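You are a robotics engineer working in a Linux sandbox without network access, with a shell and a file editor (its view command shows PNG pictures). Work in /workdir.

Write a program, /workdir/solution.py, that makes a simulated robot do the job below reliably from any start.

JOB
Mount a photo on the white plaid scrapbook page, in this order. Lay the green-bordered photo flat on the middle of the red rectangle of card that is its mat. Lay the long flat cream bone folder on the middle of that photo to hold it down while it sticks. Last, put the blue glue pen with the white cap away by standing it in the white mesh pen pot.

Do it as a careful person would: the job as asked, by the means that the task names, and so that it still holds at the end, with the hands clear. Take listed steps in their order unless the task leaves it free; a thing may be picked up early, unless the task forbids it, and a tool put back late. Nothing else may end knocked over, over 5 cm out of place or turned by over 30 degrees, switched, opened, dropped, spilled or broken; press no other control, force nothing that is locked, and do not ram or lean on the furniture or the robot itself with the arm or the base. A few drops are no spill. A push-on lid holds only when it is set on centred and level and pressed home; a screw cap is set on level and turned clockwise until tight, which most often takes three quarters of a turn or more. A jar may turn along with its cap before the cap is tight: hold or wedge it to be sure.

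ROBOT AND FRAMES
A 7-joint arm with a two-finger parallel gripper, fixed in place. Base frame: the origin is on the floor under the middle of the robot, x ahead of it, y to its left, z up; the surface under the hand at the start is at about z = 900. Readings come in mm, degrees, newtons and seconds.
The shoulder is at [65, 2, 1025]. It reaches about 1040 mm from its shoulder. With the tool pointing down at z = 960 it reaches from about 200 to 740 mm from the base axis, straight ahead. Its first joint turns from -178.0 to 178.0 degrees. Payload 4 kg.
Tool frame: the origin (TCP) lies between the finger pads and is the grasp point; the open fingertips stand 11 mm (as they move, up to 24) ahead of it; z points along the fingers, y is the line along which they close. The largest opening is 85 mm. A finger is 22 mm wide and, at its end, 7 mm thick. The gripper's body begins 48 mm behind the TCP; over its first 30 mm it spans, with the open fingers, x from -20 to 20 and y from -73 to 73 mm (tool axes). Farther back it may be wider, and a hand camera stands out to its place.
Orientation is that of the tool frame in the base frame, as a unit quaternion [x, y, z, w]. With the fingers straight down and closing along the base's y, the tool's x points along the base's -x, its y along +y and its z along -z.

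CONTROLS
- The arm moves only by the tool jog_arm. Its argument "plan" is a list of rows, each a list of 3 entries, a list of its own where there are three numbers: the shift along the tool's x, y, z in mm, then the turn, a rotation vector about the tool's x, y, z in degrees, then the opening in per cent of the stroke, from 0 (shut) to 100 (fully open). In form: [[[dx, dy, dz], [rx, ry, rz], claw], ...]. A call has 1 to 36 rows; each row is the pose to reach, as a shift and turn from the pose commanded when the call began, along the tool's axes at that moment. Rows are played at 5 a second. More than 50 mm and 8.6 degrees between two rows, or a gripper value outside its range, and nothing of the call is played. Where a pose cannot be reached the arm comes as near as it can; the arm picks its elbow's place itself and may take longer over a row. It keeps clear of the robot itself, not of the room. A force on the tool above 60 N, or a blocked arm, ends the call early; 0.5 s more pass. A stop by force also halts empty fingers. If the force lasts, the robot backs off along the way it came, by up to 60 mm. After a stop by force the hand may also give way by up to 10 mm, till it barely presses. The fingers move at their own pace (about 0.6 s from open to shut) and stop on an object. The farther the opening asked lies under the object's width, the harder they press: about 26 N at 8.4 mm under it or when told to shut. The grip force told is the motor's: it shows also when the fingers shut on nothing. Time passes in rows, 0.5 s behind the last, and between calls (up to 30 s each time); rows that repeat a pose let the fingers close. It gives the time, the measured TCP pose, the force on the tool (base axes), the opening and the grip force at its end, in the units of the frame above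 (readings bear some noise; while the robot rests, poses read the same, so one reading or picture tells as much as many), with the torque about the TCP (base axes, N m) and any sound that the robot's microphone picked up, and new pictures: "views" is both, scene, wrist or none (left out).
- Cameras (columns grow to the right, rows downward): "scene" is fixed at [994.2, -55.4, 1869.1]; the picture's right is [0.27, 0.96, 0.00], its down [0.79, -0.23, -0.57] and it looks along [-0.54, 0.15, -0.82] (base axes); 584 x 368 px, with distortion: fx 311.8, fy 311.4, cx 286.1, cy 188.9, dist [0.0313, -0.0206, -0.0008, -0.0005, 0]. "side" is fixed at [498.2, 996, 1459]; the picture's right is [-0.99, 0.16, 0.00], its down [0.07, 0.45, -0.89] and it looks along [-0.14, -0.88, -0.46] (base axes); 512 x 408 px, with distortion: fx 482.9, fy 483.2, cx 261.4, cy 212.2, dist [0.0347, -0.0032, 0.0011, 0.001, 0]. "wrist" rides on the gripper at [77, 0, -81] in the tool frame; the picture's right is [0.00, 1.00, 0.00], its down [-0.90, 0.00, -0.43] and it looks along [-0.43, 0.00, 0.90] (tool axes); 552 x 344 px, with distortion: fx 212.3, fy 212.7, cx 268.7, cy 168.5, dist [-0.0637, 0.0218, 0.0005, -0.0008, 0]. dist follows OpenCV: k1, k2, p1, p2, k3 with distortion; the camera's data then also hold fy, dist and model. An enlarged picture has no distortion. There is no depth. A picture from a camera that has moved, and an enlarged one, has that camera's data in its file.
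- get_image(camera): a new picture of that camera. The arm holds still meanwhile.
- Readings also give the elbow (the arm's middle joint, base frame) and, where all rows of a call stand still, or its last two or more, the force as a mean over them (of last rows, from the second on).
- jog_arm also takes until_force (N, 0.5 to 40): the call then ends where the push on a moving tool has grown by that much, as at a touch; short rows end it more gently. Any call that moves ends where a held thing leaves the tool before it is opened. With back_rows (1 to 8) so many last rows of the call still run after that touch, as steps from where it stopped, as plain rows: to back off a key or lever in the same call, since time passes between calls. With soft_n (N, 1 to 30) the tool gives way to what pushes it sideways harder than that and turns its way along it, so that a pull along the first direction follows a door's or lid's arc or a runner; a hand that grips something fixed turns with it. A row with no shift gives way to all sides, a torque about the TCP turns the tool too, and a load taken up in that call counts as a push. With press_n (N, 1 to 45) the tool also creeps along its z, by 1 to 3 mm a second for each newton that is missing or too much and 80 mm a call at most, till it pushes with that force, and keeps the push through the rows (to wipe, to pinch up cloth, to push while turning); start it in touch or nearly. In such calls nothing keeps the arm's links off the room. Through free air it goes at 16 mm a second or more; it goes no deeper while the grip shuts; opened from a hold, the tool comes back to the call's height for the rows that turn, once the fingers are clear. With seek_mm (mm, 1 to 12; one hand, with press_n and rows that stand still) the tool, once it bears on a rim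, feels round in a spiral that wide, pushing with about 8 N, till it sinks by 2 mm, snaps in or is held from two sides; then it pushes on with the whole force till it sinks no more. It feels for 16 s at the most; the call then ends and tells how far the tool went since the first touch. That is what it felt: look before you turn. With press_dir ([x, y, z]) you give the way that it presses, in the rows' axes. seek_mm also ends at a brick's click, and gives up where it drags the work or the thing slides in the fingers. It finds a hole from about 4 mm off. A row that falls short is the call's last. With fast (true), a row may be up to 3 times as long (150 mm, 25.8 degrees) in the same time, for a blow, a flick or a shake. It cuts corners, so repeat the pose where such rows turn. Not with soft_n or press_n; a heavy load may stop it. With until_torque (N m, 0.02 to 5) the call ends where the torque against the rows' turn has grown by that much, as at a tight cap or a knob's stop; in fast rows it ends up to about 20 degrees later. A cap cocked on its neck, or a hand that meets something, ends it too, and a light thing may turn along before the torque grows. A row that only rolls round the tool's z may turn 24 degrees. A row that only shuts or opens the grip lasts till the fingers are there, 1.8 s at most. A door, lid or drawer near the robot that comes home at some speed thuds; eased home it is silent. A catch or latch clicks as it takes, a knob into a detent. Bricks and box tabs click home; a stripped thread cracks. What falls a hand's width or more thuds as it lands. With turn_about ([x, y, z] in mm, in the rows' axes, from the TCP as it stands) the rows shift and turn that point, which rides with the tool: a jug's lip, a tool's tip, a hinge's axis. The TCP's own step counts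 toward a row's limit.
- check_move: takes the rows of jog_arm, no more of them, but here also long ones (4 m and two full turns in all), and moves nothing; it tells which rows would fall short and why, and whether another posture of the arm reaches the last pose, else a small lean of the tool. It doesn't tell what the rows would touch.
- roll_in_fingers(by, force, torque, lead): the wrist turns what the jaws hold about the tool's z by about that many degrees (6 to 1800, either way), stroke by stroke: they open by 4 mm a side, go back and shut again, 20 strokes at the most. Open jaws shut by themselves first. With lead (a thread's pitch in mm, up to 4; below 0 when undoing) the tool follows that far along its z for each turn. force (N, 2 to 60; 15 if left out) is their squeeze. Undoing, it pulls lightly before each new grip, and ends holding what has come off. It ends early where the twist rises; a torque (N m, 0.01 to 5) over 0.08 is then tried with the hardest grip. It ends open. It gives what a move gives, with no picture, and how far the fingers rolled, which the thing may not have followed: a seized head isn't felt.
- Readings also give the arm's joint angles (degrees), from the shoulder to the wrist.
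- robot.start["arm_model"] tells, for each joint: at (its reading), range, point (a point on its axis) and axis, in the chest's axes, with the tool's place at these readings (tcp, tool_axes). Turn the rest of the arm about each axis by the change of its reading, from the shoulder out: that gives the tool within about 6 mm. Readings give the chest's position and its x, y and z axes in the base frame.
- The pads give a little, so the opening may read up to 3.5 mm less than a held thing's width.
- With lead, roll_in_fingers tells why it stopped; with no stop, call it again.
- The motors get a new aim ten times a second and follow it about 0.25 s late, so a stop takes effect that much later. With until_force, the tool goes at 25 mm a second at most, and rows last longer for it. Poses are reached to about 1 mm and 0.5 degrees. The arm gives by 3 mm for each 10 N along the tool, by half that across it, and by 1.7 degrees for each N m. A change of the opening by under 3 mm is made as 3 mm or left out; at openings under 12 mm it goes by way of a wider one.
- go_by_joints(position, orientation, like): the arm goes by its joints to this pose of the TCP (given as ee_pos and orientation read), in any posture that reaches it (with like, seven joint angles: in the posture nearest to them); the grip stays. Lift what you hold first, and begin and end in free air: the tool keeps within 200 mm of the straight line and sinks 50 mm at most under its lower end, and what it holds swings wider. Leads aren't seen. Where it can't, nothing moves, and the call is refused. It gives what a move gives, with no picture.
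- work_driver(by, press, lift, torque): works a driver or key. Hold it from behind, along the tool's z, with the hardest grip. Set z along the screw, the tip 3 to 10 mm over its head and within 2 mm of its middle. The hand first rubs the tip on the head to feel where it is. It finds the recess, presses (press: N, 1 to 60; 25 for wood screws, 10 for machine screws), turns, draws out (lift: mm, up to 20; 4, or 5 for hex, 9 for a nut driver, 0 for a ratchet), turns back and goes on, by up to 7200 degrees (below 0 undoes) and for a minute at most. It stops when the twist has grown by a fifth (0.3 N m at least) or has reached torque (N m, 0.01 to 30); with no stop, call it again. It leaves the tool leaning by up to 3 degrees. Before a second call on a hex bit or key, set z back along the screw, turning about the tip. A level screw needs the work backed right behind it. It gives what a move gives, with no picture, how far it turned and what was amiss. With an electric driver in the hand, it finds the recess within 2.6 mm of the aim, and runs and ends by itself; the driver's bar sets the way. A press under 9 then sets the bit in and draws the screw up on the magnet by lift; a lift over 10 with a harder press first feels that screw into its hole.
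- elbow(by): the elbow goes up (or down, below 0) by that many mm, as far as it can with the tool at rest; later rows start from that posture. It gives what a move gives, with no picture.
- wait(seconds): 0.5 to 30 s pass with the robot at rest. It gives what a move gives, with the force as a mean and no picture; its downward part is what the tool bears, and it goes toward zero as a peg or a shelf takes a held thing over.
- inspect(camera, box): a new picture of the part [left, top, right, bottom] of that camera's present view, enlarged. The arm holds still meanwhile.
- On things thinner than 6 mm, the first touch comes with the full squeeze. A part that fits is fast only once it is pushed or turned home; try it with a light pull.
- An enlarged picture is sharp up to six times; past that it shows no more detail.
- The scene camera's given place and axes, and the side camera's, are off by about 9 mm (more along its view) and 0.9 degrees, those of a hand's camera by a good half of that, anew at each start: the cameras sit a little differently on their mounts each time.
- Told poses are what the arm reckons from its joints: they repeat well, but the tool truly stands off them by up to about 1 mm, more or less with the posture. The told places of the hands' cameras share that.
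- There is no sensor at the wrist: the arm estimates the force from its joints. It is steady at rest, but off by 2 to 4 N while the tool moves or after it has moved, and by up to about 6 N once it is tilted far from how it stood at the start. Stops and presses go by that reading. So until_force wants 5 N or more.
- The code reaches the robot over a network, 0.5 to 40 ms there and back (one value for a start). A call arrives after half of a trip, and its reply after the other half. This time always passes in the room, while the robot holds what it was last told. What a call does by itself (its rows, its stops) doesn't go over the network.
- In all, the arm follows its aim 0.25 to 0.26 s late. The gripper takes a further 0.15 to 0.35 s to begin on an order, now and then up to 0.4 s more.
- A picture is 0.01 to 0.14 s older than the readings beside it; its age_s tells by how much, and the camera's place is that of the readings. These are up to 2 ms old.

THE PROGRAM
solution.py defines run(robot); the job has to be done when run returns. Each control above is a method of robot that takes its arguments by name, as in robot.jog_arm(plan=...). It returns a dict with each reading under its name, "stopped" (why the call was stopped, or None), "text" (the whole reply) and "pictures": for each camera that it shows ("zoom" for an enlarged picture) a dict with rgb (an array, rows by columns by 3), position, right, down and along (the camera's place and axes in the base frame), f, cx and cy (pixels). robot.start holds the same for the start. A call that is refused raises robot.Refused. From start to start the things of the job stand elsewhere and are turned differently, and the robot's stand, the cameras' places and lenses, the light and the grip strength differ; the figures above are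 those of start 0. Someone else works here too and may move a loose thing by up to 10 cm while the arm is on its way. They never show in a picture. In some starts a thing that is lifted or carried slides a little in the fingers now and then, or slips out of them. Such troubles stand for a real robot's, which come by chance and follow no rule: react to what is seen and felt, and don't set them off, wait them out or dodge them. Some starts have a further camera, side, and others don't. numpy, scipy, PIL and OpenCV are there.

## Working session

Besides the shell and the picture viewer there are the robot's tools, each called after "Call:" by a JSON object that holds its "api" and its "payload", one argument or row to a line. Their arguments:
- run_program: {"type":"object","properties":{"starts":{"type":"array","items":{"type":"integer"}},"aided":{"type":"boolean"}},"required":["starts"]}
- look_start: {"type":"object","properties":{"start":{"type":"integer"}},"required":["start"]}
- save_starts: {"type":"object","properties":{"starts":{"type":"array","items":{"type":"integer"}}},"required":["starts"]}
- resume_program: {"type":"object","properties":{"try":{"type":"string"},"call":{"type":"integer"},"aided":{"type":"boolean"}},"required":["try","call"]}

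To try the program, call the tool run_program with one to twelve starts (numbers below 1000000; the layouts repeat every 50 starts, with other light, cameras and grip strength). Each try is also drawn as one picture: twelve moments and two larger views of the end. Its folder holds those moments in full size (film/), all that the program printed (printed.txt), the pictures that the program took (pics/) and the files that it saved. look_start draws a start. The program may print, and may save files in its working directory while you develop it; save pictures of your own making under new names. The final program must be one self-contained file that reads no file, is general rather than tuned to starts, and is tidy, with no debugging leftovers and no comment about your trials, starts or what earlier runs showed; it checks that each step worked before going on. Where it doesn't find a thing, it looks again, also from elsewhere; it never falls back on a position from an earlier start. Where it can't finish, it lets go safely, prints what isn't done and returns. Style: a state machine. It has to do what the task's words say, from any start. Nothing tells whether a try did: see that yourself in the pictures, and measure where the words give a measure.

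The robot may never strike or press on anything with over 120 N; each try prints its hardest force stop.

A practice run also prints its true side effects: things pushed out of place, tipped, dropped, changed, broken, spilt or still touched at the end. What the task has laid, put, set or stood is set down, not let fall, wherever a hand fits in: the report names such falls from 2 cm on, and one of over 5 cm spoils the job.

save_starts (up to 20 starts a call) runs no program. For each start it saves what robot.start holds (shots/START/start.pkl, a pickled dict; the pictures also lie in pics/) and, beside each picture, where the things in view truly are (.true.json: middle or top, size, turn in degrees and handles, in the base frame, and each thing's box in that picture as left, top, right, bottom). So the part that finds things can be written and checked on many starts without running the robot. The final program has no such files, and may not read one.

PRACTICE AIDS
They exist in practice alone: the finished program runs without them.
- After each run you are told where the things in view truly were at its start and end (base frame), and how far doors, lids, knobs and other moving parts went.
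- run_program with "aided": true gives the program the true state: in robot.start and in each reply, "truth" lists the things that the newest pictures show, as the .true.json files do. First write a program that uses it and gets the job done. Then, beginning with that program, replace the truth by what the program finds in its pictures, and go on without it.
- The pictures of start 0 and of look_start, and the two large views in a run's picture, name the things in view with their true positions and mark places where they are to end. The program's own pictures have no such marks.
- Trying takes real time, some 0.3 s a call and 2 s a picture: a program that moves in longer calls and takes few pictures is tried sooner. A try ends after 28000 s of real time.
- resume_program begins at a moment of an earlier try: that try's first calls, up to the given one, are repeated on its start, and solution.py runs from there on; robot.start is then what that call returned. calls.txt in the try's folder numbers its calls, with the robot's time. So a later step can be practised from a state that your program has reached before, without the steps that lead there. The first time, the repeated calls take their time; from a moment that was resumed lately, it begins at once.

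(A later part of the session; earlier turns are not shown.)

```bash
cd /workdir && cat src/h_job.py
```

```text
# ------------------------------------------------------------------ the job

class State(Enum):
    SURVEY = auto()
    SLIDE_PHOTO = auto()
    PINCH_PHOTO = auto()
    CARRY_PHOTO = auto()
    LAY_PHOTO = auto()
    CHECK_PHOTO = auto()
    PICK_FOLDER = auto()
    LAY_FOLDER = auto()
    CHECK_FOLDER = auto()
    FIND_PEN = auto()
    PICK_PEN = auto()
    REST_PEN = auto()
    TAKE_CAP = auto()
    STAND_PEN = auto()
    PUT_PEN_BACK = auto()
    CHECK_PEN = auto()
    END = auto()


# Where to go on after a setback, once the hand is empty and clear.
FALLBACK = {State.PINCH_PHOTO: State.SLIDE_PHOTO, State.CARRY_PHOTO: State.CHECK_PHOTO, State.LAY_PHOTO: State.CHECK_PHOTO,
            State.LAY_FOLDER: State.CHECK_FOLDER, State.PICK_PEN: State.FIND_PEN, State.REST_PEN: State.FIND_PEN,
            State.TAKE_CAP: State.FIND_PEN, State.STAND_PEN: State.CHECK_PEN, State.FIND_PEN: State.CHECK_PEN,
            State.PUT_PEN_BACK: State.FIND_PEN}
MOST_VISITS = 8
HELD_WIDTHS = {PHOTO.name: (0.4, 5.0), FOLDER.name: (14.0, 27.0), PEN.name: (8.0, 18.0)}


class Job:
    """Each state is a method of the same name that returns the next state."""

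    def __init__(self, robot):
        self.arm = Arm(robot)
        self.scene = Scene(self.arm)
        self.to_do = {PHOTO.name: "the photo on the middle of its mat",
                      FOLDER.name: "the bone folder on the middle of the photo",
                      PEN.name: "the glue pen standing in the pot"}
        self.held = None        # the shape in the fingers
        self.grasp = None       # the tool's pose when they shut on it
        self.transfer = None
        self.rests = []
        self.pen_side = 0.0

    def run(self):
        state, visits = State.SURVEY, Counter()
        while state is not State.END and visits[state] < MOST_VISITS:
            visits[state] += 1
            try:
                state = getattr(self, state.name.lower())()
            except (Setback, self.arm.robot.Refused) as setback:
                print(f"{state.name}: {setback}")
                self.clear_hand()
                state = FALLBACK.get(state, state)
        self.clear_hand()
        print("Not done: " + "; ".join(self.to_do.values()) if self.to_do else "All done.")

    # ---- what the states share

    def holds(self):
        low, high = HELD_WIDTHS[self.held.name] if self.held else (0, 0)
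        return low < self.arm.width < high

    def check_hold(self):
        if not self.holds():
            raise Setback(f"the {self.held.name} isn't in the fingers")

    def shut_on(self, shape):
        self.held, self.grasp = shape, self.arm.pose
        self.arm.grip(0.0)
        self.check_hold()

    def let_go(self, width):
        self.held = None
        self.arm.grip(width)

    def clear_hand(self):
        """Set down whatever is held, and raise the open hand."""
        arm = self.arm
        try:
            if self.held:
                last = self.scene[self.held]
                self.scene[self.held] = Pose(at_height(arm.pose.place, last.place[2]), last.axes)
            if self.holds():
                arm.touch(self.scene.z, step=4.0)
            self.let_go(max(arm.width, 30.0))
            arm.rise(self.scene.high)
        except (Setback, arm.robot.Refused) as setback:
            print(f"The hand can't get clear: {setback}")

    def take_rod(self, shape, grasp, opening, onward):
        """Take the folder or the pen, in a posture that also serves for the poses that follow."""
        arm, scene = self.arm, self.scene
        high, close = hovers(scene, grasp)
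        arm.rise(scene.high)
        arm.swing(high, arm.linkage.best_posture([high, close, grasp] + onward)[1])
        arm.grip(opening)
        arm.go(close)
        scene.confirm(shape)
        arm.go(raised(grasp, 8), step=15.0)
        if not arm.set_down(grasp.place[2], 5.0):
            raise Setback(f"the fingertips didn't come down beside the {shape.name}")
        arm.go(raised(arm.pose, 0.5 + tip_ahead(HELD_WIDTHS[shape.name][1]) - tip_ahead(opening)))
        scene.confirm(shape)
        self.shut_on(shape)

    def start_transfer(self, shape, surface, length, opening, alongs, goals):
        rod = self.scene[shape]
        self.transfer = grasp, goal, lift, long_way = plan_transfer(self.scene, rod, surface, length, opening, alongs, goals)
        self.take_rod(shape, grasp, opening, carry_path(self.scene, grasp, carried(grasp, rod, goal), lift, long_way))

    def finish_transfer(self, opening):
        """Carry the held thing to its goal and set it down there."""
        arm, scene, shape = self.arm, self.scene, self.held
        _, goal, lift, long_way = self.transfer
        release = carried(self.grasp, scene[shape], goal)
        *way, above = carry_path(scene, arm.pose, release, lift, long_way)
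        arm.go(*way, step=25.0)
        arm.go(above, step=15.0)
        self.check_hold()
        if not arm.touch(release.place[2] - 12, release.place[2] + 3):
            raise Setback(f"the {shape.name} found nothing to rest on")
        self.let_go(opening)
        scene[shape] = goal
        arm.go(hovers(scene, arm.pose)[1], step=25.0)
        arm.rise(scene.high)

    # ---- the states

    def survey(self):
        self.arm.grip(STROKE)
        self.scene.survey()
        self.scene.visit(MAT)
        return State.SLIDE_PHOTO

    def slide_photo(self):
        arm, scene = self.arm, self.scene
        view = scene.visit(PHOTO)
        for shape in (FOLDER, POT):
            scene.spot(shape, view)
        route = plan_slide(scene, scene.free_space(scene.survey_views + [view], PHOTO))
        scene[PHOTO] = route[0]
        press = pressing(route[0])
        arm.swing(raised(press, HEADROOM - 20))
        arm.grip(SLIDE_WIDTH)
        arm.go(raised(press, 80))
        scene.confirm(PHOTO)
        arm.go(raised(press, 12), step=20.0)
        if not arm.set_down(press.place[2], 6.0):
            raise Setback("the fingertips didn't meet the photo")
        scene.confirm(PHOTO)
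        height = arm.pose.place[2]
        arm.go(*(Pose(at_height(pose.place, height), pose.axes) for pose in map(pressing, route[1:])),
               step=10.0, turn=4.0, press_n=8.0)
        felt = arm.pose.place[2] - tip_ahead(SLIDE_WIDTH) - 0.8
        scene[PHOTO] = route[-1]
        arm.lift_off()
        arm.rise(scene.z + 135)
        if abs(felt - scene.z) > 1.0:
            scene.set_height(felt)
        return State.PINCH_PHOTO

    def pinch_photo(self):
        arm, scene = self.arm, self.scene
        if not scene.spot(PHOTO, scene.look()):
            scene.visit(PHOTO)
            arm.swing(raised(pressing(scene[PHOTO]), HEADROOM - 20))
        arm.grip(PINCH_WIDTH)
        photo = scene[PHOTO]
        if abs(scene.edge - points_of(photo, [-PHOTO_LENGTH / 2, 0])[0] - OVERHANG - 2) > 6:
            return State.SLIDE_PHOTO
        *approach, pinch = pinch_path(photo)
        arm.go(*approach)
        arm.go(pinch, step=10.0)
        self.shut_on(PHOTO)
        return State.CARRY_PHOTO

    def carry_photo(self):
        arm, scene = self.arm, self.scene
        lifted = holding(scene[PHOTO], 22, 110, 15)
        arm.go(holding(scene[PHOTO], 8, 40, 3), lifted, step=15.0, turn=4.0)
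        self.check_hold()
        mat = scene[MAT] = min(scene[MAT], reversed_ends(scene[MAT]), key=lambda pose: -pose.axes[0, 0])
        above = holding(mat, LAY_PITCH, *LAY_PATH[0])
        middle = between(lifted, above, 2)[0]
        routes = [between(lifted, via, 6) + between(via, above, 6)
                  for via in (Pose(middle.place, turned(swerve * UP) @ middle.axes) for swerve in range(0, 91, 15))]
        arm.go(*first_fit(routes, lambda route: scene.leeway(route, 0, joints=arm.joints) - 4), step=25.0)
        self.check_hold()
        mat_before = scene[MAT]
        if scene.spot(MAT, scene.look()) and alike(mat_before, scene[MAT], 4.0, 3.0):
            scene[MAT] = mat_before
        return State.LAY_PHOTO

    def lay_photo(self):
        arm, scene = self.arm, self.scene
        mat = aim = scene[MAT]
        wanted = Pose(points_of(mat, [-RELEASE_CREEP, 0, PHOTO_END.rise]), mat.axes)
        for _ in range(4):
            arm.go(*(holding(aim, LAY_PITCH, *stage) for stage in LAY_PATH), step=8.0)
            self.check_hold()
            scene[PHOTO_END] = wanted
            view = scene.look_closely(points_of(mat, list(product((-40, 105), (-85, 85)))))
            if not scene.spot(PHOTO_END, view, 45) or alike(scene[PHOTO_END], wanted, 4.5, 2.5):
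                break
            arm.go(*(holding(aim, LAY_PITCH, *stage) for stage in LAY_PATH[::-1]), step=12.0)
            aim = carried(aim, scene[PHOTO_END], wanted)
        self.let_go(12.0)
        scene[PHOTO] = raised(mat, PHOTO.rise)
        arm.go(Pose(arm.pose.place - 38 * aim.axes[:, 0], arm.pose.axes), step=8.0)
        return State.CHECK_PHOTO

    def check_photo(self):
        scene = self.scene
        scene.visit(PHOTO)
        if any(alike(scene[PHOTO], mat, 15.0, 15.0) for mat in (scene[MAT], reversed_ends(scene[MAT]))):
            del self.to_do[PHOTO.name]
            return State.PICK_FOLDER
        space = scene.free_space(scene.survey_views, PHOTO)
        if np.mean(space.gap(points_of(scene[PHOTO], outline("green", 0, oblong(-25), 12).points)) > 0) > 0.5:
            return State.SLIDE_PHOTO
        print("The photo lies askew on the page; sliding it there would drag the page along.")
        return State.END

    def pick_folder(self):
        scene = self.scene
        scene.spot(POT, scene.visit(FOLDER))
        self.start_transfer(FOLDER, scene[FOLDER].place[2], FOLDER_LENGTH, FOLDER_OPENING,
                            (0, 15, -15, 30, -30, 45, -45), [scene[PHOTO], reversed_ends(scene[PHOTO])])
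        return State.LAY_FOLDER

    def lay_folder(self):
        self.finish_transfer(FOLDER_OPENING)
        return State.CHECK_FOLDER

    def check_folder(self):
        scene = self.scene
        scene.spot(PHOTO, scene.visit(FOLDER))
        if np.linalg.norm((scene[FOLDER].place - scene[PHOTO].place)[:2]) > 7:
            return State.PICK_FOLDER
        del self.to_do[FOLDER.name]
        return State.FIND_PEN

    def find_pen(self):
        scene = self.scene
        scene.visit(PEN)
        scene.headroom = HEADROOM
        if cap_leeway(scene, scene[PEN]) >= 0:
            return State.TAKE_CAP
        views = scene.look_round([LOOKOUTS[i] for i in (0, 1, 3)])
        scene.spot(POT, views[-1])
        self.rests = pen_rests(scene, scene.free_space(views, PEN))
        if not self.rests:
            raise Setback("there is no room to lay the pen down for a new grip")
        return State.PICK_PEN

    def pick_pen(self):
        surface = self.scene[PEN].place[2] - PEN_WIDTH / 2
        self.start_transfer(PEN, surface, PEN_TOP - PEN_FOOT, PEN_OPENING, (-12, -30), self.rests)
        return State.REST_PEN

    def rest_pen(self):
        self.finish_transfer(PEN_OPENING)
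        return State.FIND_PEN

    def take_cap(self):
        self.take_rod(PEN, cap_grasp(self.scene, self.scene[PEN]), PEN_OPENING, [])
        return State.STAND_PEN

    def stand_pen(self):
        arm, scene = self.arm, self.scene
        arm.rise(scene.high - 30)
        self.check_hold()

        def path(side, long_way):
            release = carried(self.grasp, scene[PEN], standing_pen(scene, side))
            return arm.linkage.sweep(arm.pose, pot_lookout(scene, side), long_way) + [raised(release, 120), release]

        heading = heading_of(-arm.pose.axes[:, 1]) - 90
        side, long_way = first_fit([(heading + turn, False) for turn in sorted(range(-160, 181, 20), key=abs)],
                                   lambda way: arm.linkage.follow(path(*way), arm.joints) - 12)
        arm.go(*path(side, long_way)[:-2], step=25.0)
        self.check_hold()
        pot = scene[POT]
        if not scene.spot(POT, scene.look()):
            return State.PUT_PEN_BACK
        if not alike(pot, scene[POT], 12.0, 8.0):
            return State.STAND_PEN
        above, release = path(side, False)[-2:]
        arm.go(above, step=20.0)
        self.check_hold()
        if not arm.set_down(release.place[2], 15.0, step=4.0):
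            arm.go(above, step=20.0)
            return State.PUT_PEN_BACK
        self.let_go(30.0)
        self.pen_side = side
        arm.go(withdrawn(arm.pose, 45), step=10.0)
        return State.CHECK_PEN

    def put_pen_back(self):
        """The pot can't be seen or entered: lay the pen where it was taken from, and look for the pot."""
        arm, scene = self.arm, self.scene
        self.check_hold()
        over = raised(self.grasp, scene.high - 30 - self.grasp.place[2])
        arm.go(*arm.linkage.sweep(arm.pose, over), raised(self.grasp, 40), step=25.0)
        arm.touch(self.grasp.place[2] - 12, self.grasp.place[2] + 3)
        self.let_go(PEN_OPENING)
        arm.go(hovers(scene, arm.pose)[1], step=25.0)
        scene.visit(POT)
        return State.FIND_PEN

    def check_pen(self):
        scene = self.scene
        scene.headroom = HEADROOM_OVER_PEN
        for turn in (180, 135, 225, 60, 300):
            view = scene.look_at(POT, 135 * toward(self.pen_side + turn))
            if scene.spot(POT, view) and scene.shows_pen_in_pot(view):
                del self.to_do[PEN.name]
                return State.END
        return State.FIND_PEN


def run(robot):
    Job(robot).run()
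```

```bash
cd /workdir && cat src/a_geometry.py src/b_view.py src/c_shapes.py src/d_counter.py
```

```text
"""Mount a photo on a scrapbook page, weigh it down with the bone folder and put the glue pen away.

The photo is too thin to pinch off the counter, so it is slid part way over the counter's edge and
taken by its faces.  The pen is laid down once on the way, so that it can be stood cap up.
All things are found with the wrist camera.  Lengths are mm and angles degrees, in the base frame.
"""
from collections import Counter, namedtuple
from enum import Enum, auto
from functools import lru_cache
from itertools import combinations, product

import cv2
import numpy as np
from scipy.ndimage import gaussian_filter1d, map_coordinates
from scipy.optimize import least_squares
from scipy.spatial.transform import Rotation

UP = np.array([0.0, 0.0, 1.0])
COUNTER_Z = 900.0       # nominal; it is measured by sight and then by touch
STROKE = 85.0
CAMERA_PLACE = np.array([77.0, 0.0, -81.0])      # of the wrist camera, in tool axes
CAMERA_AXES = np.array([[0.0, 1.0, 0.0], [-0.903, 0.0, -0.43], [-0.43, 0.0, 0.903]]).T


# ------------------------------------------------------------------ geometry

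Pose = namedtuple("Pose", "place axes")


def unit(v):
    return np.asarray(v, float) / np.linalg.norm(v)


def toward(heading):
    """Level unit vector."""
    return np.array([np.cos(np.radians(heading)), np.sin(np.radians(heading)), 0.0])


def heading_of(v):
    return float(np.degrees(np.arctan2(v[1], v[0])))


def wrap(angle, period=360.0):
    return (angle + period / 2) % period - period / 2


def at_height(point, z):
    return np.array([point[0], point[1], z], float)


def turned(rotvec):
    return cv2.Rodrigues(np.radians(np.asarray(rotvec, float)))[0]


def turn_between(first, second):
    """Rotation vector, in the axes of `first`, that leads to `second`."""
    return Rotation.from_matrix(first.T @ second).as_rotvec(degrees=True)


def raised(pose, rise):
    return Pose(pose.place + rise * UP, pose.axes)


def withdrawn(pose, distance):
    """The pose, drawn back along the fingers."""
    return Pose(pose.place - distance * pose.axes[:, 2], pose.axes)


def alike(first, second, distance, angle):
    return (np.linalg.norm(first.place - second.place) < distance
            and np.linalg.norm(turn_between(first.axes, second.axes)) < angle)


def between(start, goal, count):
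    """Evenly spaced poses on the straight way; the last one is the goal."""
    shift, spin = goal.place - start.place, turn_between(start.axes, goal.axes)
    return [Pose(start.place + share * shift, start.axes @ turned(share * spin))
            for share in np.arange(1, count + 1) / count]


def lying(place, heading):
    """The pose of a flat or long thing; its x axis runs along its length."""
    return Pose(np.array(place, float), turned(heading * UP))


def reversed_ends(thing):
    return Pose(thing.place, turned(180 * UP) @ thing.axes)


def points_of(pose, local):
    """Points given in the pose's own axes, in the base frame."""
    local = np.asarray(local, float)
    return pose.place + local @ pose.axes.T[:local.shape[-1]]


def carried(pose, source, target):
    """Where a pose that is tied to a thing comes to when the thing goes from source to target."""
    spin = target.axes @ source.axes.T
    return Pose(target.place + spin @ (pose.place - source.place), spin @ pose.axes)


def leaning(heading, lean):
    """Tool axes with a level closing line: the fingers point down and `lean` toward `heading`,
    and the camera is on the side of `heading`."""
    z = toward(heading) * np.sin(np.radians(lean)) - UP * np.cos(np.radians(lean))
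    y = toward(heading - 90)
    return np.column_stack([np.cross(y, z), y, z])


def flat_jaws(heading, pitch):
    """Tool axes with one finger above the other: they point along `heading`, `pitch` downward."""
    z = toward(heading) * np.cos(np.radians(pitch)) - UP * np.sin(np.radians(pitch))
    x = toward(heading - 90)
    return np.column_stack([x, np.cross(z, x), z])


def tip_ahead(width):
    """How far the fingertips stand ahead of the TCP; they swing on links of 57.5 mm."""
    return float(np.sqrt(57.5 ** 2 - (width / 2 - 5.5) ** 2) - 33.0)


@lru_cache
def hand_balls(width):
    """The gripper as balls in tool axes: rows of x, y, z and radius."""
    tip, half = tip_ahead(width), width / 2
    knuckle = np.array([55 + 7 * width / STROKE, -63 - 18 * width / STROKE])
    joint = np.array([half + 25.5, tip - 51])
    chain = [(half + 3.5, tip - back, 6, 5) for back in (5, 13, 21, 29)]
    chain += [(half + 8, tip - 38, 6, 9), (half + 16, tip - 46, 7, 9)]
    chain += [(*(joint + share * (knuckle - joint)), 6, 8) for share in np.linspace(0, 1, 6)]
    inner, root = np.array([half + 7.5, tip - 44]), np.array([13.0, -77.0])
    chain += [(*(inner + share * (root - inner)), 12, 8) for share in np.linspace(0.15, 1, 6)]
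    balls = [(sx * x, sy * y, z, r) for y, z, x, r in chain for sx in (-1, 1) for sy in (-1, 1)]
    balls += [(0, y, -85, 22) for y in (-30, 0, 30)]
    balls += [(0, 0, z, 42 if z > -150 else 48) for z in range(-120, -340, -30)]
    balls += [(82, 0, -90, 24), (-48, 0, -85, 24), (-48, 0, -105, 24), (55, 0, -152, 34)]
    return np.array(balls, float)


# ------------------------------------------------------------------ pictures

FEATURES = {            # of the logarithms of red, green and blue, so that exposure cancels out
    "green": lambda r, g, b: g - np.maximum(r, b),
    "red": lambda r, g, b: r - 1.5 * g + 0.5 * b,
    "blue": lambda r, g, b: b - r,
    "pale": lambda r, g, b: 2 * g - r,
    "white": lambda r, g, b: np.minimum(r, b),
    "grey": lambda r, g, b: 1.6 * b - r,
    "light": lambda r, g, b: g,
    "rosy": lambda r, g, b: r - g,
    "tan": lambda r, g, b: g - b,
}


class View:
    """One wrist picture.  `mount` is the shared error of the camera's mounting (shift, turn)."""

    def __init__(self, picture, mount, width):
        self.told_place = np.array(picture["position"], float)
        self.told_axes = np.column_stack([unit(picture[k]) for k in ("right", "down", "along")])
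        self.focal = np.array([picture["f"], picture.get("fy", picture["f"])], float)
        self.centre = np.array([picture["cx"], picture["cy"]], float)
        self.dist = np.array(picture.get("dist", np.zeros(5)), float)
        self.mount = mount
        self.logs = np.log(np.asarray(picture["rgb"], np.float32) + 12)
        self.size = np.array(self.logs.shape[1::-1])
        self.hidden = self._hand_mask(width)
        self._features = {}

    def pose(self, mount=None):
        mount = self.mount if mount is None else mount
        return self.told_place + self.told_axes @ mount[:3], self.told_axes @ turned(mount[3:])

    def _pixels(self, local):
        depth = np.maximum(local[..., 2], 1.0)
        x, y = np.clip(local[..., 0] / depth, -2, 2), np.clip(local[..., 1] / depth, -2, 2)
        k1, k2, p1, p2, k3 = self.dist
        r2 = x * x + y * y
        gain = 1 + r2 * (k1 + r2 * (k2 + r2 * k3))
        bent = np.stack([x * gain + 2 * p1 * x * y + p2 * (r2 + 2 * x * x),
                         y * gain + p1 * (r2 + 2 * y * y) + 2 * p2 * x * y], -1)
        return np.where(local[..., 2:] > 1, self.centre + self.focal * bent, -1e3)

    def _hand_mask(self, width):
        balls = hand_balls(width)
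        balls = balls[balls[:, 3] < 23]
        local = (balls[:, :3] - CAMERA_PLACE) @ CAMERA_AXES
        mask = np.zeros(self.logs.shape[:2], np.uint8)
        for pixel, depth, radius in zip(self._pixels(local), local[:, 2], balls[:, 3]):
            if depth > 35:
                size = int(self.focal[0] * (radius + 6) / depth)
                cv2.circle(mask, (int(pixel[0]), int(pixel[1])), size, 1, -1)
        return mask

    def pixels(self, points):
        place, axes = self.pose()
        return self._pixels((np.asarray(points) - place) @ axes)

    def rays(self, points):
        """Directions, in the camera's axes, in which the points are seen."""
        place, axes = self.pose()
        return (np.asarray(points) - place) @ axes

    def feature(self, name):
        """The feature's picture, NaN where the hand is in the way."""
        if name not in self._features:
            value = FEATURES[name](*np.moveaxis(self.logs, -1, 0))
            self._features[name] = np.where(self.hidden > 0, np.nan, value).astype(np.float32)
        return self._features[name]

    def sample(self, name, points):
        """A feature at points in the room; NaN where they are out of sight."""
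        pixels = self.pixels(points)
        return map_coordinates(self.feature(name), [pixels[..., 1], pixels[..., 0]], order=1, cval=np.nan)


class Patch:
    """A level grid of points; rows run along x and columns along y."""

    def __init__(self, low, high, z, step):
        self.xs, self.ys = (np.arange(low[i], high[i], step) for i in (0, 1))
        self.z, self.step = z, step

    def points(self, lift=0.0):
        x, y = np.meshgrid(self.xs, self.ys, indexing="ij")
        return np.stack([x, y, np.full_like(x, self.z + lift, dtype=float)], -1)


def blurred(image, sigma):
    """Gaussian blur that leaves NaN out."""
    seen = np.isfinite(image).astype(np.float32)
    total = cv2.GaussianBlur(np.nan_to_num(image).astype(np.float32), (0, 0), sigma)
    return np.where(seen > 0, total / np.maximum(cv2.GaussianBlur(seen, (0, 0), sigma), 1e-6), np.nan)


def median_seen(stack):
    """Median over the first axis that leaves NaN out."""
    stack = np.sort(np.asarray(stack), axis=0)
    count = np.isfinite(stack).sum(0, keepdims=True)
    low, high = np.maximum(count - 1, 0) // 2, np.minimum(count // 2, len(stack) - 1)
    return (np.take_along_axis(stack, low, 0) + np.take_along_axis(stack, high, 0))[0] / 2


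def grain_matches(views, patch):
    """Spots of the counter's grain seen in two views: (view, other view, ray in each)."""
    half, reach = 14, 11
    wide = half + reach
    grid = patch.points()
    maps = []
    for view in views:
        light = view.sample("light", grid)
        stone = blurred(view.sample("blue", grid), 4) < -0.17
        maps.append(np.where(stone, blurred(light, 0.8) - blurred(light, 6), np.nan).astype(np.float32))
    matches = []
    for (i, j), row, col in product(combinations(range(len(views)), 2), range(wide, len(patch.xs) - wide, 20),
                                    range(wide, len(patch.ys) - wide, 20)):
        small = maps[i][row - half:row + half + 1, col - half:col + half + 1]
        large = maps[j][row - wide:row + wide + 1, col - wide:col + wide + 1]
        if np.isnan(small).any() or np.isnan(large).any():
            continue
        score = cv2.matchTemplate(large, small, cv2.TM_CCOEFF_NORMED)
        r, c = np.unravel_index(score.argmax(), score.shape)
        if score[r, c] > 0.6 and min(r, c) > 0 and max(r, c) < 2 * reach:
            shift = np.array([r - reach + peak_offset(score[r - 1:r + 2, c]),
                              c - reach + peak_offset(score[r, c - 1:c + 2]), 0])
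            matches.append((i, j, views[i].rays(grid[row, col]), views[j].rays(grid[row, col] + patch.step * shift)))
    return matches


def calibrate(views, z):
    """The camera's mounting error under which the views agree on the counter at that height, or None."""
    matches = grain_matches(views, Patch((150, -450), (620, 650), z, 1.5))
    if len(matches) < 25:
        return None
    first, second, rays_first, rays_second = map(np.array, zip(*matches))

    def misfit(mount):
        places, axes = map(np.array, zip(*(view.pose(mount) for view in views)))

        def on_counter(index, rays):
            way = np.einsum("nij,nj->ni", axes[index], rays)
            return places[index, :2] + way[:, :2] * ((z - places[index, 2]) / way[:, 2])[:, None]

        gaps = on_counter(first, rays_first) - on_counter(second, rays_second)
        return np.r_[gaps.ravel(), mount[:3] / 10, mount[3:] / 1.2]

    mount = views[0].mount.copy()
    for loss in ("soft_l1", "cauchy"):
        mount = least_squares(misfit, mount, loss=loss, f_scale=0.6).x
    return mount if np.median(np.abs(misfit(mount))) < 1.0 else None


def peak_offset(three):
    """Where the parabola through three samples peaks, from the middle one."""
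    bend = three[0] - 2 * three[1] + three[2]
    return float(0.5 * (three[0] - three[2]) / bend) if bend < 0 else 0.0


# ------------------------------------------------------------------ finding things by their outlines

# At each point of an outline a feature falls, in the way of the normal, by at least `drop`.
Outline = namedtuple("Outline", "feature drop points normals")
# At the points of a fill a feature lies between `low` and `high`, and within `spread` of its median.
Fill = namedtuple("Fill", "feature low high spread points")
# A shape is sought over `period` of turn, lies `rise` above the counter and counts as seen from `sure` on.
Shape = namedtuple("Shape", "name period rise sure outlines fills")
Found = namedtuple("Found", "place heading support")

PHOTO_LENGTH, PHOTO_WIDTH, PHOTO_BORDER = 140.0, 89.0, 6.5
FOLDER_LENGTH, FOLDER_WIDTH = 150.0, 22.0
PEN_FOOT, PEN_TOP, PEN_WIDTH = -66.0, 66.0, 13.4        # along the pen, from its middle toward the cap
POT_RADIUS, POT_HEIGHT = 42.0, 98.0
PAGE_RISE = 3.4                                         # the mat's top above the counter


def outline(feature, drop, corners, spacing, z=0.0, inward=False):
    """Points along a line through `corners`, which runs anticlockwise round the thing."""
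    points, normals = [], []
    for start, end in zip(np.array(corners[:-1], float), np.array(corners[1:], float)):
        way = end - start
        count = max(1, round(np.linalg.norm(way) / spacing))
        for share in (np.arange(count) + 0.5) / count:
            points.append([*(start + share * way), z])
            normals.append(unit([way[1], -way[0], 0]) * (-1 if inward else 1))
    return Outline(feature, drop, np.array(points), np.array(normals))


def oblong(inset, near=None):
    """The photo's rim; with `near`, only its part beyond that place along its length."""
    x, y = PHOTO_LENGTH / 2 - inset, PHOTO_WIDTH / 2 - inset
    if near is not None:
        return [(near, -y), (x, -y), (x, y), (near, y)]
    return [(-x, -y), (x, -y), (x, y), (-x, y), (-x, -y)]


def ring(radius):
    return [radius * toward(angle)[:2] for angle in range(0, 361, 15)]


def lens():
    side = [(-75, 3.5), (-69, 6.6), (-58, 9.1), (-44, 10.5), (-28, 11), (-10, 11), (10, 10.5),
            (30, 9.3), (48, 7.2), (63, 4.4), (75, 0.9)]
    return [(x, -y) for x, y in side] + side[::-1] + [(-75, -3.5)]


def barrel(start, end):
    half = PEN_WIDTH / 2
    return [(start, -half), (end, -half), (end, half), (start, half), (start, -half)]


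def dots(start, end, offsets, z=0.0):
    return np.array([(x, y, z) for x in np.linspace(start, end, 12) for y in offsets])


PHOTO = Shape("photo", 180, 0.3, 0.56,
              [outline("green", 0.08, oblong(0), 14), outline("light", 0.1, oblong(PHOTO_BORDER), 14, inward=True)],
              [Fill("green", -9, 0.02, 9, np.vstack([dots(-58, -44, (-22, 0, 22)), dots(44, 58, (-22, 0, 22))]))])
PHOTO_END = Shape("end of the photo", 48, 0.8, 0.6, [outline("green", 0.08, oblong(0, near=25), 5)], [])
MAT = Shape("red mat", 180, PAGE_RISE, 0.75, [outline("red", 0.2, oblong(0), 10)],
            [Fill("red", 0.2, 9, 0.3, dots(-60, 60, (-35, 0, 35)))])
FOLDER = Shape("bone folder", 360, 0.0, 0.75, [outline("pale", 0.13, lens(), 8, z=4.0)],
               [Fill("rosy", -0.12, 0.25, 0.05, dots(-62, 52, (-2.5, 2.5), z=6.0))])
PEN = Shape("glue pen", 360, 8.0, 0.7,
            [outline("blue", 0.25, barrel(PEN_FOOT, 8.5), 6), outline("white", 0.12, barrel(21.5, PEN_TOP), 9)],
            [Fill("blue", 0.15, 9, 9, dots(PEN_FOOT + 4, 5, (-2.5, 2.5))),
             Fill("blue", -0.6, 0.3, 0.15, dots(26, PEN_TOP - 4, (-2, 2)))])
POT = Shape("pen pot", 0, 0.0, 0.52,
            [outline("grey", 0.07, ring(POT_RADIUS - 0.3), 20, z=POT_HEIGHT - 2),
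             outline("blue", 0.04, ring(POT_RADIUS + 0.4), 20, z=6.0)],
            [Fill("rosy", -0.12, 0.25, 0.1, dots(-22, 22, (-20, 0, 20), z=4.0))])


def likely_places(shape, views, patch, heading_ranges, count=4):
    """For each range of headings, the best few (place, heading) of a coarse search over the patch."""
    pad = int(90 / patch.step)
    rows, cols = len(patch.xs), len(patch.ys)
    wide = Patch([patch.xs[0] - pad * patch.step, patch.ys[0] - pad * patch.step],
                 [patch.xs[-1] + (pad + 0.5) * patch.step, patch.ys[-1] + (pad + 0.5) * patch.step],
                 patch.z, patch.step)
    maps = [median_seen([blurred(view.sample(line.feature, wide.points(line.points[0, 2])), 0.6)
                         for view in views]).astype(np.float32) / line.drop for line in shape.outlines]
    places = []
    for headings in heading_ranges:
        best, best_heading = np.full((rows, cols), -np.inf), np.zeros((rows, cols))
        for heading in headings:
            spin = turned(heading * UP)
            total = np.zeros((rows, cols), np.float32)
            for line, image in zip(shape.outlines, maps):
                for point, normal in zip(line.points @ spin.T, line.normals @ spin.T):
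                    (r0, c0), (r1, c1) = (np.rint((point + side * normal)[:2] / patch.step).astype(int) + pad
                                          for side in (-2.4, 2.8))
                    fall = image[r0:r0 + rows, c0:c0 + cols] - image[r1:r1 + rows, c1:c1 + cols]
                    total += np.clip(cv2.patchNaNs(fall, 0), -1, 1.5)
            best_heading[total > best] = heading
            best = np.maximum(best, total)
        for _ in range(count):
            row, col = np.unravel_index(best.argmax(), best.shape)
            places.append((np.array([patch.xs[row], patch.ys[col], patch.z]), best_heading[row, col]))
            best[max(row - 6, 0):row + 7, max(col - 6, 0):col + 7] = -np.inf
    return places


def fit(shape, views, place, heading, in_sight=0.8):
    """Draw the outline onto the edges near it.  The support is the share of it that lies on edges,
    of which at least `in_sight` is expected to show."""
    place, step = np.array(place, float), 0.25
    for reach in (5.0, 3.5, 3.0):
        spin = turned(heading * UP)
        offsets = np.arange(-reach - 2, reach + 2.01, step)
        rows, misses, strong, seen = [], [], [], []
        for line in shape.outlines:
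            arms, normals = line.points @ spin.T, line.normals @ spin.T
            along = np.cross(normals, UP)[:, None, None] * np.array([-1.5, 0, 1.5])[:, None]
            probes = place + arms[:, None, None] + normals[:, None, None] * offsets[:, None, None] + along
            profiles = np.array([view.sample(line.feature, probes).mean(-1) for view in views])
            visible = np.isfinite(profiles).all(-1)
            profiles = gaussian_filter1d(np.nan_to_num(profiles), 2.0, axis=-1)
            slope = -np.gradient(profiles, axis=-1)[..., 8:-8]
            edge = slope.argmax(-1)[..., None]
            fall = np.take_along_axis(profiles[..., :-16] - profiles[..., 16:], edge, -1)[..., 0]
            edge = edge[..., 0]
            strong.append(visible & (fall > 0.7 * line.drop) & (edge > 0) & (edge < slope.shape[-1] - 1))
            misses.append(offsets[8:-8][edge])
            seen.append(visible)
            rows.append(np.column_stack([normals[:, :2], np.cross(arms, normals)[:, 2] * np.pi / 180]))
        rows, misses, strong, seen = np.vstack(rows), np.hstack(misses), np.hstack(strong), np.hstack(seen)
        change = np.zeros(3)
        for _ in range(6):
            weights = strong / (1 + ((misses - rows @ change) / (0.4 * reach)) ** 2)
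            normal = (rows.T * weights.sum(0)) @ rows + 0.02 * np.eye(3)
            change = np.linalg.solve(normal, rows.T @ (weights * misses).sum(0))
        place[:2] += change[:2]
        heading += change[2]
    agrees = strong & (np.abs(misses - rows @ change) < 1.7)
    shares = agrees.sum(1) / np.maximum(seen.sum(1), in_sight * seen.shape[1])
    shares *= [filled(shape, view, place, heading) for view in views]
    return Found(place, wrap(heading), float(shares.max()))


def filled(shape, view, place, heading):
    """The share of the shape's inside that has the right colour."""
    share = 1.0
    for fill in shape.fills:
        values = view.sample(fill.feature, place + fill.points @ turned(heading * UP).T)
        values = values[np.isfinite(values)]
        if len(values) < 4:
            return 0.0
        even = np.abs(values - np.median(values)) < fill.spread
        share *= np.mean(even & (values > fill.low) & (values < fill.high))
    return share


def find(shape, views, patch, expected=None):
    """The best supported pose of the shape in the patch; `expected` is a (place, heading) that is tried too."""
    middle = expected[1] if expected else 0.0
    headings = middle + np.arange(-shape.period / 2, shape.period / 2 + 1, 4)
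    guesses = likely_places(shape, views, patch, np.array_split(headings, 1 + shape.period // 181))
    fits = [fit(shape, views, *guess) for guess in guesses + ([expected] if expected else [])]
    return max(fits, key=lambda found: found.support)


# ------------------------------------------------------------------ the counter

def find_edge(views, z):
    """The x of the counter's near edge, where the grain of the stone gives way to the floor."""
    patch = Patch((60, -400), (400, 500), z, 1.0)
    lights = [blurred(view.sample("light", patch.points()), 0.8) for view in views]
    grain = np.nan_to_num(median_seen(np.hstack([np.abs(light[:, 4:] - light[:, :-4]) for light in lights]).T))
    rises = [np.convolve(np.pad(grain, span, "edge"), np.repeat([1, 0, -1], (span, 1, span)), "valid")
             for span in (30, 5)]
    return float(patch.xs[(np.maximum(rises[0], 0) * rises[1]).argmax()])


class FreeSpace:
    """How far each place on the counter is from anything that isn't bare stone."""

    def __init__(self, views, z, edge, cleared, blocked):
        """`cleared` and `blocked` are outlines to leave out and to put in, whatever the views show."""
        self.patch = Patch((edge - 120, -450), (edge + 480, 650), z, 3.0)
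        grid = self.patch.points()
        near = (grid[..., 0] > edge + 10) & (grid[..., 0] < edge + 300)
        layers = []
        for view in views:
            tints = np.stack([blurred(view.sample(name, grid), 1.3) for name in ("rosy", "tan")], -1)
            tints[np.linalg.norm(grid - view.told_place, axis=-1) > 520] = np.nan
            if np.isfinite(tints[near]).sum() > 6000:
                layers.append(np.linalg.norm(tints - median_seen(tints[near]), axis=-1))
        taken = (~(median_seen(layers) < 0.12) & (grid[..., 0] > edge + 6)).astype(np.uint8)
        taken = cv2.morphologyEx(taken, cv2.MORPH_OPEN, np.ones((3, 3), np.uint8))
        for value, outlines in enumerate((cleared, blocked)):
            for corners in outlines:
                cv2.fillConvexPoly(taken, np.column_stack(self._cells(corners)[::-1]).astype(np.int32), value)
        self.gaps = self.patch.step * (cv2.distanceTransform(1 - taken, cv2.DIST_L2, 5)
                                       - cv2.distanceTransform(taken, cv2.DIST_L2, 5))

    def _cells(self, points):
        return [np.clip(np.rint((points[..., i] - along[0]) / self.patch.step), 0, len(along) - 1).astype(int)
                for i, along in enumerate((self.patch.xs, self.patch.ys))]

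    def gap(self, points):
        """Below zero inside a thing."""
        rows, cols = self._cells(points)
        return self.gaps[rows, cols]
```

```bash
cd /workdir && cat src/e_arm.py src/f_scene.py
```

```text
# ------------------------------------------------------------------ the arm

class Setback(Exception):
    """A step didn't go as planned."""


class Linkage:
    """Closed-form joint angles, with the elbow above the line from the shoulder to the wrist."""

    def __init__(self, start):
        model = start["arm_model"]
        points = np.vstack([model["point"], model["tcp"]]) + start["chest position"]
        self.shoulder = at_height(points[0], points[1, 2])
        self.upper, self.fore, self.hand = np.linalg.norm(np.diff(points[1::2], axis=0), axis=1)
        self.limits = np.array(model["range"], float)
        self.limits[3] = 15, self.limits[3, 1] + 4      # a straight elbow has no reach to spare

    def wrist(self, pose):
        """The middle of the wrist, from the shoulder."""
        return pose.place - self.hand * pose.axes[:, 2] - self.shoulder

    def within_reach(self, pose):
        """The pose, moved level toward the shoulder as far as it has to be for the elbow to stay bent."""
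        way = self.wrist(pose)
        span = abs(self.upper + self.fore * np.exp(1j * np.radians(self.limits[3, 0])))
        excess = np.hypot(*way[:2]) - np.sqrt(max(span ** 2 - way[2] ** 2, 0))
        return Pose(pose.place - max(excess, 0) * toward(heading_of(way)), pose.axes)

    def postures(self, pose):
        """The two sets of joint angles, with the wrist bent either way."""
        way = self.wrist(pose)
        span = np.linalg.norm(way)
        elbow = np.arccos(np.clip((span ** 2 - self.upper ** 2 - self.fore ** 2) / (2 * self.upper * self.fore), -1, 1))
        lift = np.arccos(way[2] / span) - np.arctan2(self.fore * np.sin(elbow), self.upper + self.fore * np.cos(elbow))
        arm = [heading_of(way), np.degrees(lift), 0.0, np.degrees(elbow)]
        rest = (turned(arm[0] * UP) @ turned([0, arm[1] + arm[3], 0])).T @ pose.axes @ turned(180 * UP)
        twist, bend, roll = heading_of(rest[:, 2]), np.degrees(np.arccos(np.clip(rest[2, 2], -1, 1))), heading_of(-rest[2])
        return [np.r_[arm, -twist, bend, roll], np.r_[arm, wrap(180 - twist), -bend, wrap(180 + roll)]]

    def margin(self, joints):
        """Degrees left to the nearest joint limit."""
        return float(min((joints - self.limits[:, 0]).min(), (self.limits[:, 1] - joints).min()))

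    def follow(self, poses, joints):
        """The least margin on the way through the poses, starting out from these joint angles."""
        least = np.inf
        for pose in poses:
            joints = joints + min((wrap(other - joints) for other in self.postures(pose)), key=np.linalg.norm)
            least = min(least, self.margin(joints))
        return least

    def best_posture(self, poses):
        """(margin, joint angles at the first pose) for the way through the poses."""
        options = [(self.follow(poses, joints), joints) for joints in self.postures(poses[0])]
        return max(options, key=lambda option: min(option[0], 15) - abs(option[1][4]) / 100)

    def sweep(self, start, goal, long_way=False):
        """Poses from start to goal that lead the wrist round the shoulder rather than past it."""
        quat = Rotation.from_matrix(goal.axes @ start.axes.T).as_quat()
        yaw = wrap(2 * np.degrees(np.arctan2(quat[2], quat[3])))
        tilt = Rotation.from_matrix(turned(-yaw * UP) @ goal.axes @ start.axes.T).as_rotvec(degrees=True)
        yaw -= long_way * np.copysign(360, yaw)
        ends = np.array([(np.hypot(*way[:2]), heading_of(way)) for way in map(self.wrist, (start, goal))])
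        poses = []
        for share in np.linspace(0, 1, 13):
            axes = turned(share * yaw * UP) @ turned(share * tilt) @ start.axes
            radius, azimuth = ends[0] + share * (ends[1] - ends[0])
            place = self.shoulder + radius * toward(azimuth) + self.hand * axes[:, 2]
            poses.append(Pose(at_height(place, start.place[2] + share * (goal.place[2] - start.place[2])), axes))
        return poses


class Arm:
    """Moves given in the base frame, each checked for arrival."""

    def __init__(self, robot):
        self.robot = robot
        self.linkage = Linkage(robot.start)
        self._take(robot.start)
        self.claw = min(100.0, 100 * self.width / STROKE)

    def _take(self, reply):
        self.pose = Pose(np.array(reply["ee_pos"], float), Rotation.from_quat(reply["orientation"]).as_matrix())
        self.joints = np.array(reply["joint angles"], float)
        self.width = reply["gripper_width"]
        self.force = np.array(reply["contact_force"], float)
        return reply["stopped"]

    def _rows(self, poses, step, turn):
        rows, last = [], self.pose
        for pose in poses:
            shift, spin = pose.place - last.place, turn_between(last.axes, pose.axes)
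            rows += between(last, pose, int(max(np.linalg.norm(shift) / step, np.linalg.norm(spin) / turn)) + 1)
            last = pose
        return rows

    def _play(self, rows, **options):
        place, axes = self.pose
        plan = [[(axes.T @ (row.place - place)).tolist(), turn_between(axes, row.axes).tolist(), self.claw]
                for row in rows]
        return self._take(self.robot.jog_arm(plan=plan, **options))

    def go(self, *poses, step=35.0, turn=7.0, **options):
        """Move through the poses in straight lines."""
        rows = self._rows(poses, step, turn)
        for first in range(0, len(rows), 36):
            part = rows[first:first + 36]
            stopped = self._play(part, **options)
            if stopped:
                raise Setback(stopped)
            if not alike(self.pose, part[-1], 8.0, 4.0):
                raise Setback("the arm fell short of its goal")

    def rise(self, z):
        """Straight up to that height, or up and inward where the arm isn't long enough."""
        if self.pose.place[2] < z - 10:
            upward = between(self.pose, raised(self.pose, z - self.pose.place[2]), 4)
            self.go(*map(self.linkage.within_reach, upward), step=25.0)

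    def lift_off(self):
        """Take the open fingertips off what they press on.  The robot may stop there, as if a load had slipped."""
        self._play(self._rows([raised(self.pose, 15), raised(self.pose, 60)], 15.0, 7.0))

    def touch(self, lowest, highest=-np.inf, step=1.5):
        """Sink until something bears the tool; says whether anything did before `lowest` was reached.
        The force reading drifts, so a stop above `highest` counts only when it comes again."""
        stop = np.inf
        while True:
            rows = self._rows([Pose(at_height(self.pose.place, lowest), self.pose.axes)], step, 7.0)
            if not any(self._play(rows[first:first + 36], until_force=6.0) for first in range(0, len(rows), 36)):
                return False
            if not highest < self.pose.place[2] < stop - 2:
                return True
            stop = self.pose.place[2]
            self.go(raised(self.pose, 3))

    def set_down(self, z, leeway, step=1.5):
        """Sink to a touch that is expected at this height; says whether it came there."""
        return self.touch(z - 12, z + leeway, step) and self.pose.place[2] <= z + leeway

    def grip(self, width):
        """Drive the fingers to this opening."""
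        claw = min(100.0, 100.0 * width / STROKE)
        if abs(claw - self.claw) > 1:
            self.claw = claw
            self._play([self.pose] * 2)

    def swing(self, pose, joints=None):
        """Go from one high pose to another by the joints, which also brings the elbow back up."""
        linkage = self.linkage
        if joints is None:
            joints = linkage.best_posture([pose])[1]
        quat = Rotation.from_matrix(pose.axes).as_quat()
        try:
            stopped = self._take(self.robot.go_by_joints(position=pose.place.tolist(), orientation=quat.tolist(),
                                                         like=joints.tolist()))
        except self.robot.Refused:
            paths = [linkage.sweep(self.pose, pose, long_way) for long_way in (False, True)]
            self.go(*max(paths, key=lambda path: linkage.follow(path, self.joints)))
        else:
            if stopped:
                raise Setback(stopped)


# ------------------------------------------------------------------ what is known of the scene

HEADROOM, HEADROOM_OVER_PEN = 190.0, 260.0      # for the hand to swing in, without and with the pen in the pot
LOOKOUTS = [((300, -150, 230), -90, 0), ((400, 0, 250), 0, 0), ((540, -100, 270), -10, 25),
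            ((420, 380, 250), 30, 0), ((300, 250, 280), 200, 0)]        # place, heading and lean
WORK_AREA = (130, -450), (880, 650)


class Scene:
    """Where the counter and the things on it are, kept up to date from the wrist camera."""

    def __init__(self, arm):
        self.arm = arm
        self.mount = np.zeros(6)
        self.z, self.edge = COUNTER_Z, None
        self.headroom = HEADROOM
        self.things = {}
        self.survey_views = []
        self.rounds = 0

    def __getitem__(self, shape):
        return self.things[shape.name]

    def __setitem__(self, shape, pose):
        self.things[shape.name] = pose

    @property
    def high(self):
        """The height at which the hand clears everything."""
        return self.z + self.headroom

    def look(self):
        return View(self.arm.robot.get_image(camera="wrist")["pictures"]["wrist"], self.mount, self.arm.width)

    def look_closely(self, points):
        """An enlarged view of these points."""
        view = self.look()
        pixels = view.pixels(points)
        box = np.clip([pixels.min(0), pixels.max(0)], 0, view.size).astype(int)
        if (box[1] - box[0]).min() < 20:
            return view
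        reply = self.arm.robot.inspect(camera="wrist", box=box.ravel().tolist())
        return View(reply["pictures"]["zoom"], self.mount, self.arm.width)

    def look_round(self, lookouts=LOOKOUTS):
        """Views from the lookouts, which shift with each round."""
        shift = min(self.rounds, 1) * 35 * toward(137 * self.rounds)
        self.rounds += 1
        self.arm.rise(self.high)
        views = []
        for (x, y, z), heading, lean in lookouts:
            self.arm.swing(Pose(shift + [x, y, max(self.z + z, self.high)], leaning(heading, lean)))
            views.append(self.look())
        return views

    def survey(self):
        """Calibrate the camera, then find the counter's edge and a first place for each thing."""
        views = self.survey_views = self.look_round()
        self.set_height(self.z)
        for shape in (PHOTO, MAT, FOLDER, PEN, POT):
            self._guess(shape, views)

    def set_height(self, z):
        """Take the counter to be at this height, and calibrate the camera on it."""
        mount = calibrate(self.survey_views, z)
        if mount is None:
            raise Setback("the views of the counter don't agree")
        self.things = {name: raised(pose, z - self.z) for name, pose in self.things.items()}
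        self.mount[:], self.z = mount, z
        self.edge = find_edge(self.survey_views, z)

    def _guess(self, shape, views):
        found = find(shape, views, Patch(*WORK_AREA, self.z + shape.rise, 2.0))
        self[shape] = lying(found.place, found.heading)

    def spot(self, shape, view, reach=130):
        """Find the thing in the view, near its last known place; says whether it is there."""
        last = self[shape]
        patch = Patch(last.place - reach, last.place + reach, last.place[2], 2.0)
        found = find(shape, [view], patch, (last.place, heading_of(last.axes[:, 0])))
        if found.support >= shape.sure:
            self[shape] = lying(found.place, found.heading)
        return found.support >= shape.sure

    def viewpoint(self, shape, offset):
        """A high pose from which the camera looks down on the thing, from `offset` beside it."""
        place = at_height(self[shape].place, self.high) + offset
        azimuth = heading_of(place - self.arm.linkage.shoulder)
        poses = [Pose(place + (30 - 3.2 * lean) * toward(azimuth), leaning(azimuth, lean))
                 for lean in (25, 15, 35, 5, 45, -5, -15)]
        return first_fit(poses, lambda pose: self.arm.linkage.best_posture([pose])[0] - 8)

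    def look_at(self, shape, offset=0.0):
        self.arm.rise(self.high)
        self.arm.grip(STROKE)
        self.arm.swing(self.viewpoint(shape, offset))
        return self.look()

    def visit(self, shape):
        """Go and see the thing from above, and search for it if it isn't where it was.  Returns the view."""
        for side in (0, 70, -70):
            view = self.look_at(shape, side * toward(90))
            if self.spot(shape, view):
                return view
            if side > 0:
                self._guess(shape, self.look_round())
        raise Setback(f"the {shape.name} isn't to be seen")

    def confirm(self, shape):
        """Check from close by that the thing, and the pot, are still where the plan has them.
        The hand, its shadow and glare may hide much of the thing, so part of its outline will do."""
        thing, pot, view = self[shape], self[POT], self.look()
        if fit(shape._replace(fills=[]), [view], thing.place, heading_of(thing.axes[:, 0]), 0.4).support < 0.45:
            raise Setback(f"the {shape.name} is no longer where it was")
        if self.spot(POT, view) and not alike(pot, self[POT], 15.0, 180.0):
            raise Setback("the pen pot is no longer where it was")

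    def shows_pen_in_pot(self, view):
        """Whether the blue of the barrel shows against the pot's floor; it does so only in a slanting view."""
        rim = view.pixels(self[POT].place + POT.outlines[1].points)
        floor = cv2.fillConvexPoly(np.zeros(view.hidden.shape, np.uint8), rim.astype(np.int32), 1)
        blue = blurred(view.feature("blue"), 1.0)[floor > 0]
        blue = blue[np.isfinite(blue)]
        return len(blue) > 0 and np.mean(blue > np.median(blue) + 0.18) > 0.015

    def free_space(self, views, mover):
        """The free counter, for moving that thing about."""
        outlines = {PHOTO.name: oblong(-6), FOLDER.name: lens(), POT.name: ring(POT_RADIUS)}
        cleared = [points_of(self[mover], oblong(-10))]
        blocked = [points_of(self.things[name], corners) for name, corners in outlines.items() if name != mover.name]
        return FreeSpace(views, self.z, self.edge, cleared, blocked)

    def clearance(self, poses, width, load=np.zeros((0, 4))):
        """How near the hand and its load (balls in tool axes) come to the pot and to the robot's column."""
        balls = np.vstack([hand_balls(round(width)), load])
        centres = np.array([points_of(pose, balls[:, :3]) for pose in poses])
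        gaps = []
        for top, radius in ((at_height(self[POT].place, self.z + POT_HEIGHT), POT_RADIUS),
                            (self.arm.linkage.shoulder + 60 * UP, 66.0)):
            beside = np.linalg.norm(centres[..., :2] - top[:2], axis=-1) - radius
            above = centres[..., 2] - top[2]
            outside = np.hypot(np.maximum(beside, 0), np.maximum(above, 0))
            gaps.append((outside + np.minimum(np.maximum(beside, above), 0) - balls[:, 3]).min())
        return float(min(gaps))

    def leeway(self, poses, width, load=np.zeros((0, 4)), joints=None):
        """From zero on, the way through the poses has joint travel and room to spare."""
        linkage = self.arm.linkage
        margin = linkage.best_posture(poses)[0] if joints is None else linkage.follow(poses, joints)
        return min(margin - 8, self.clearance(poses, width, load) - 12)
```

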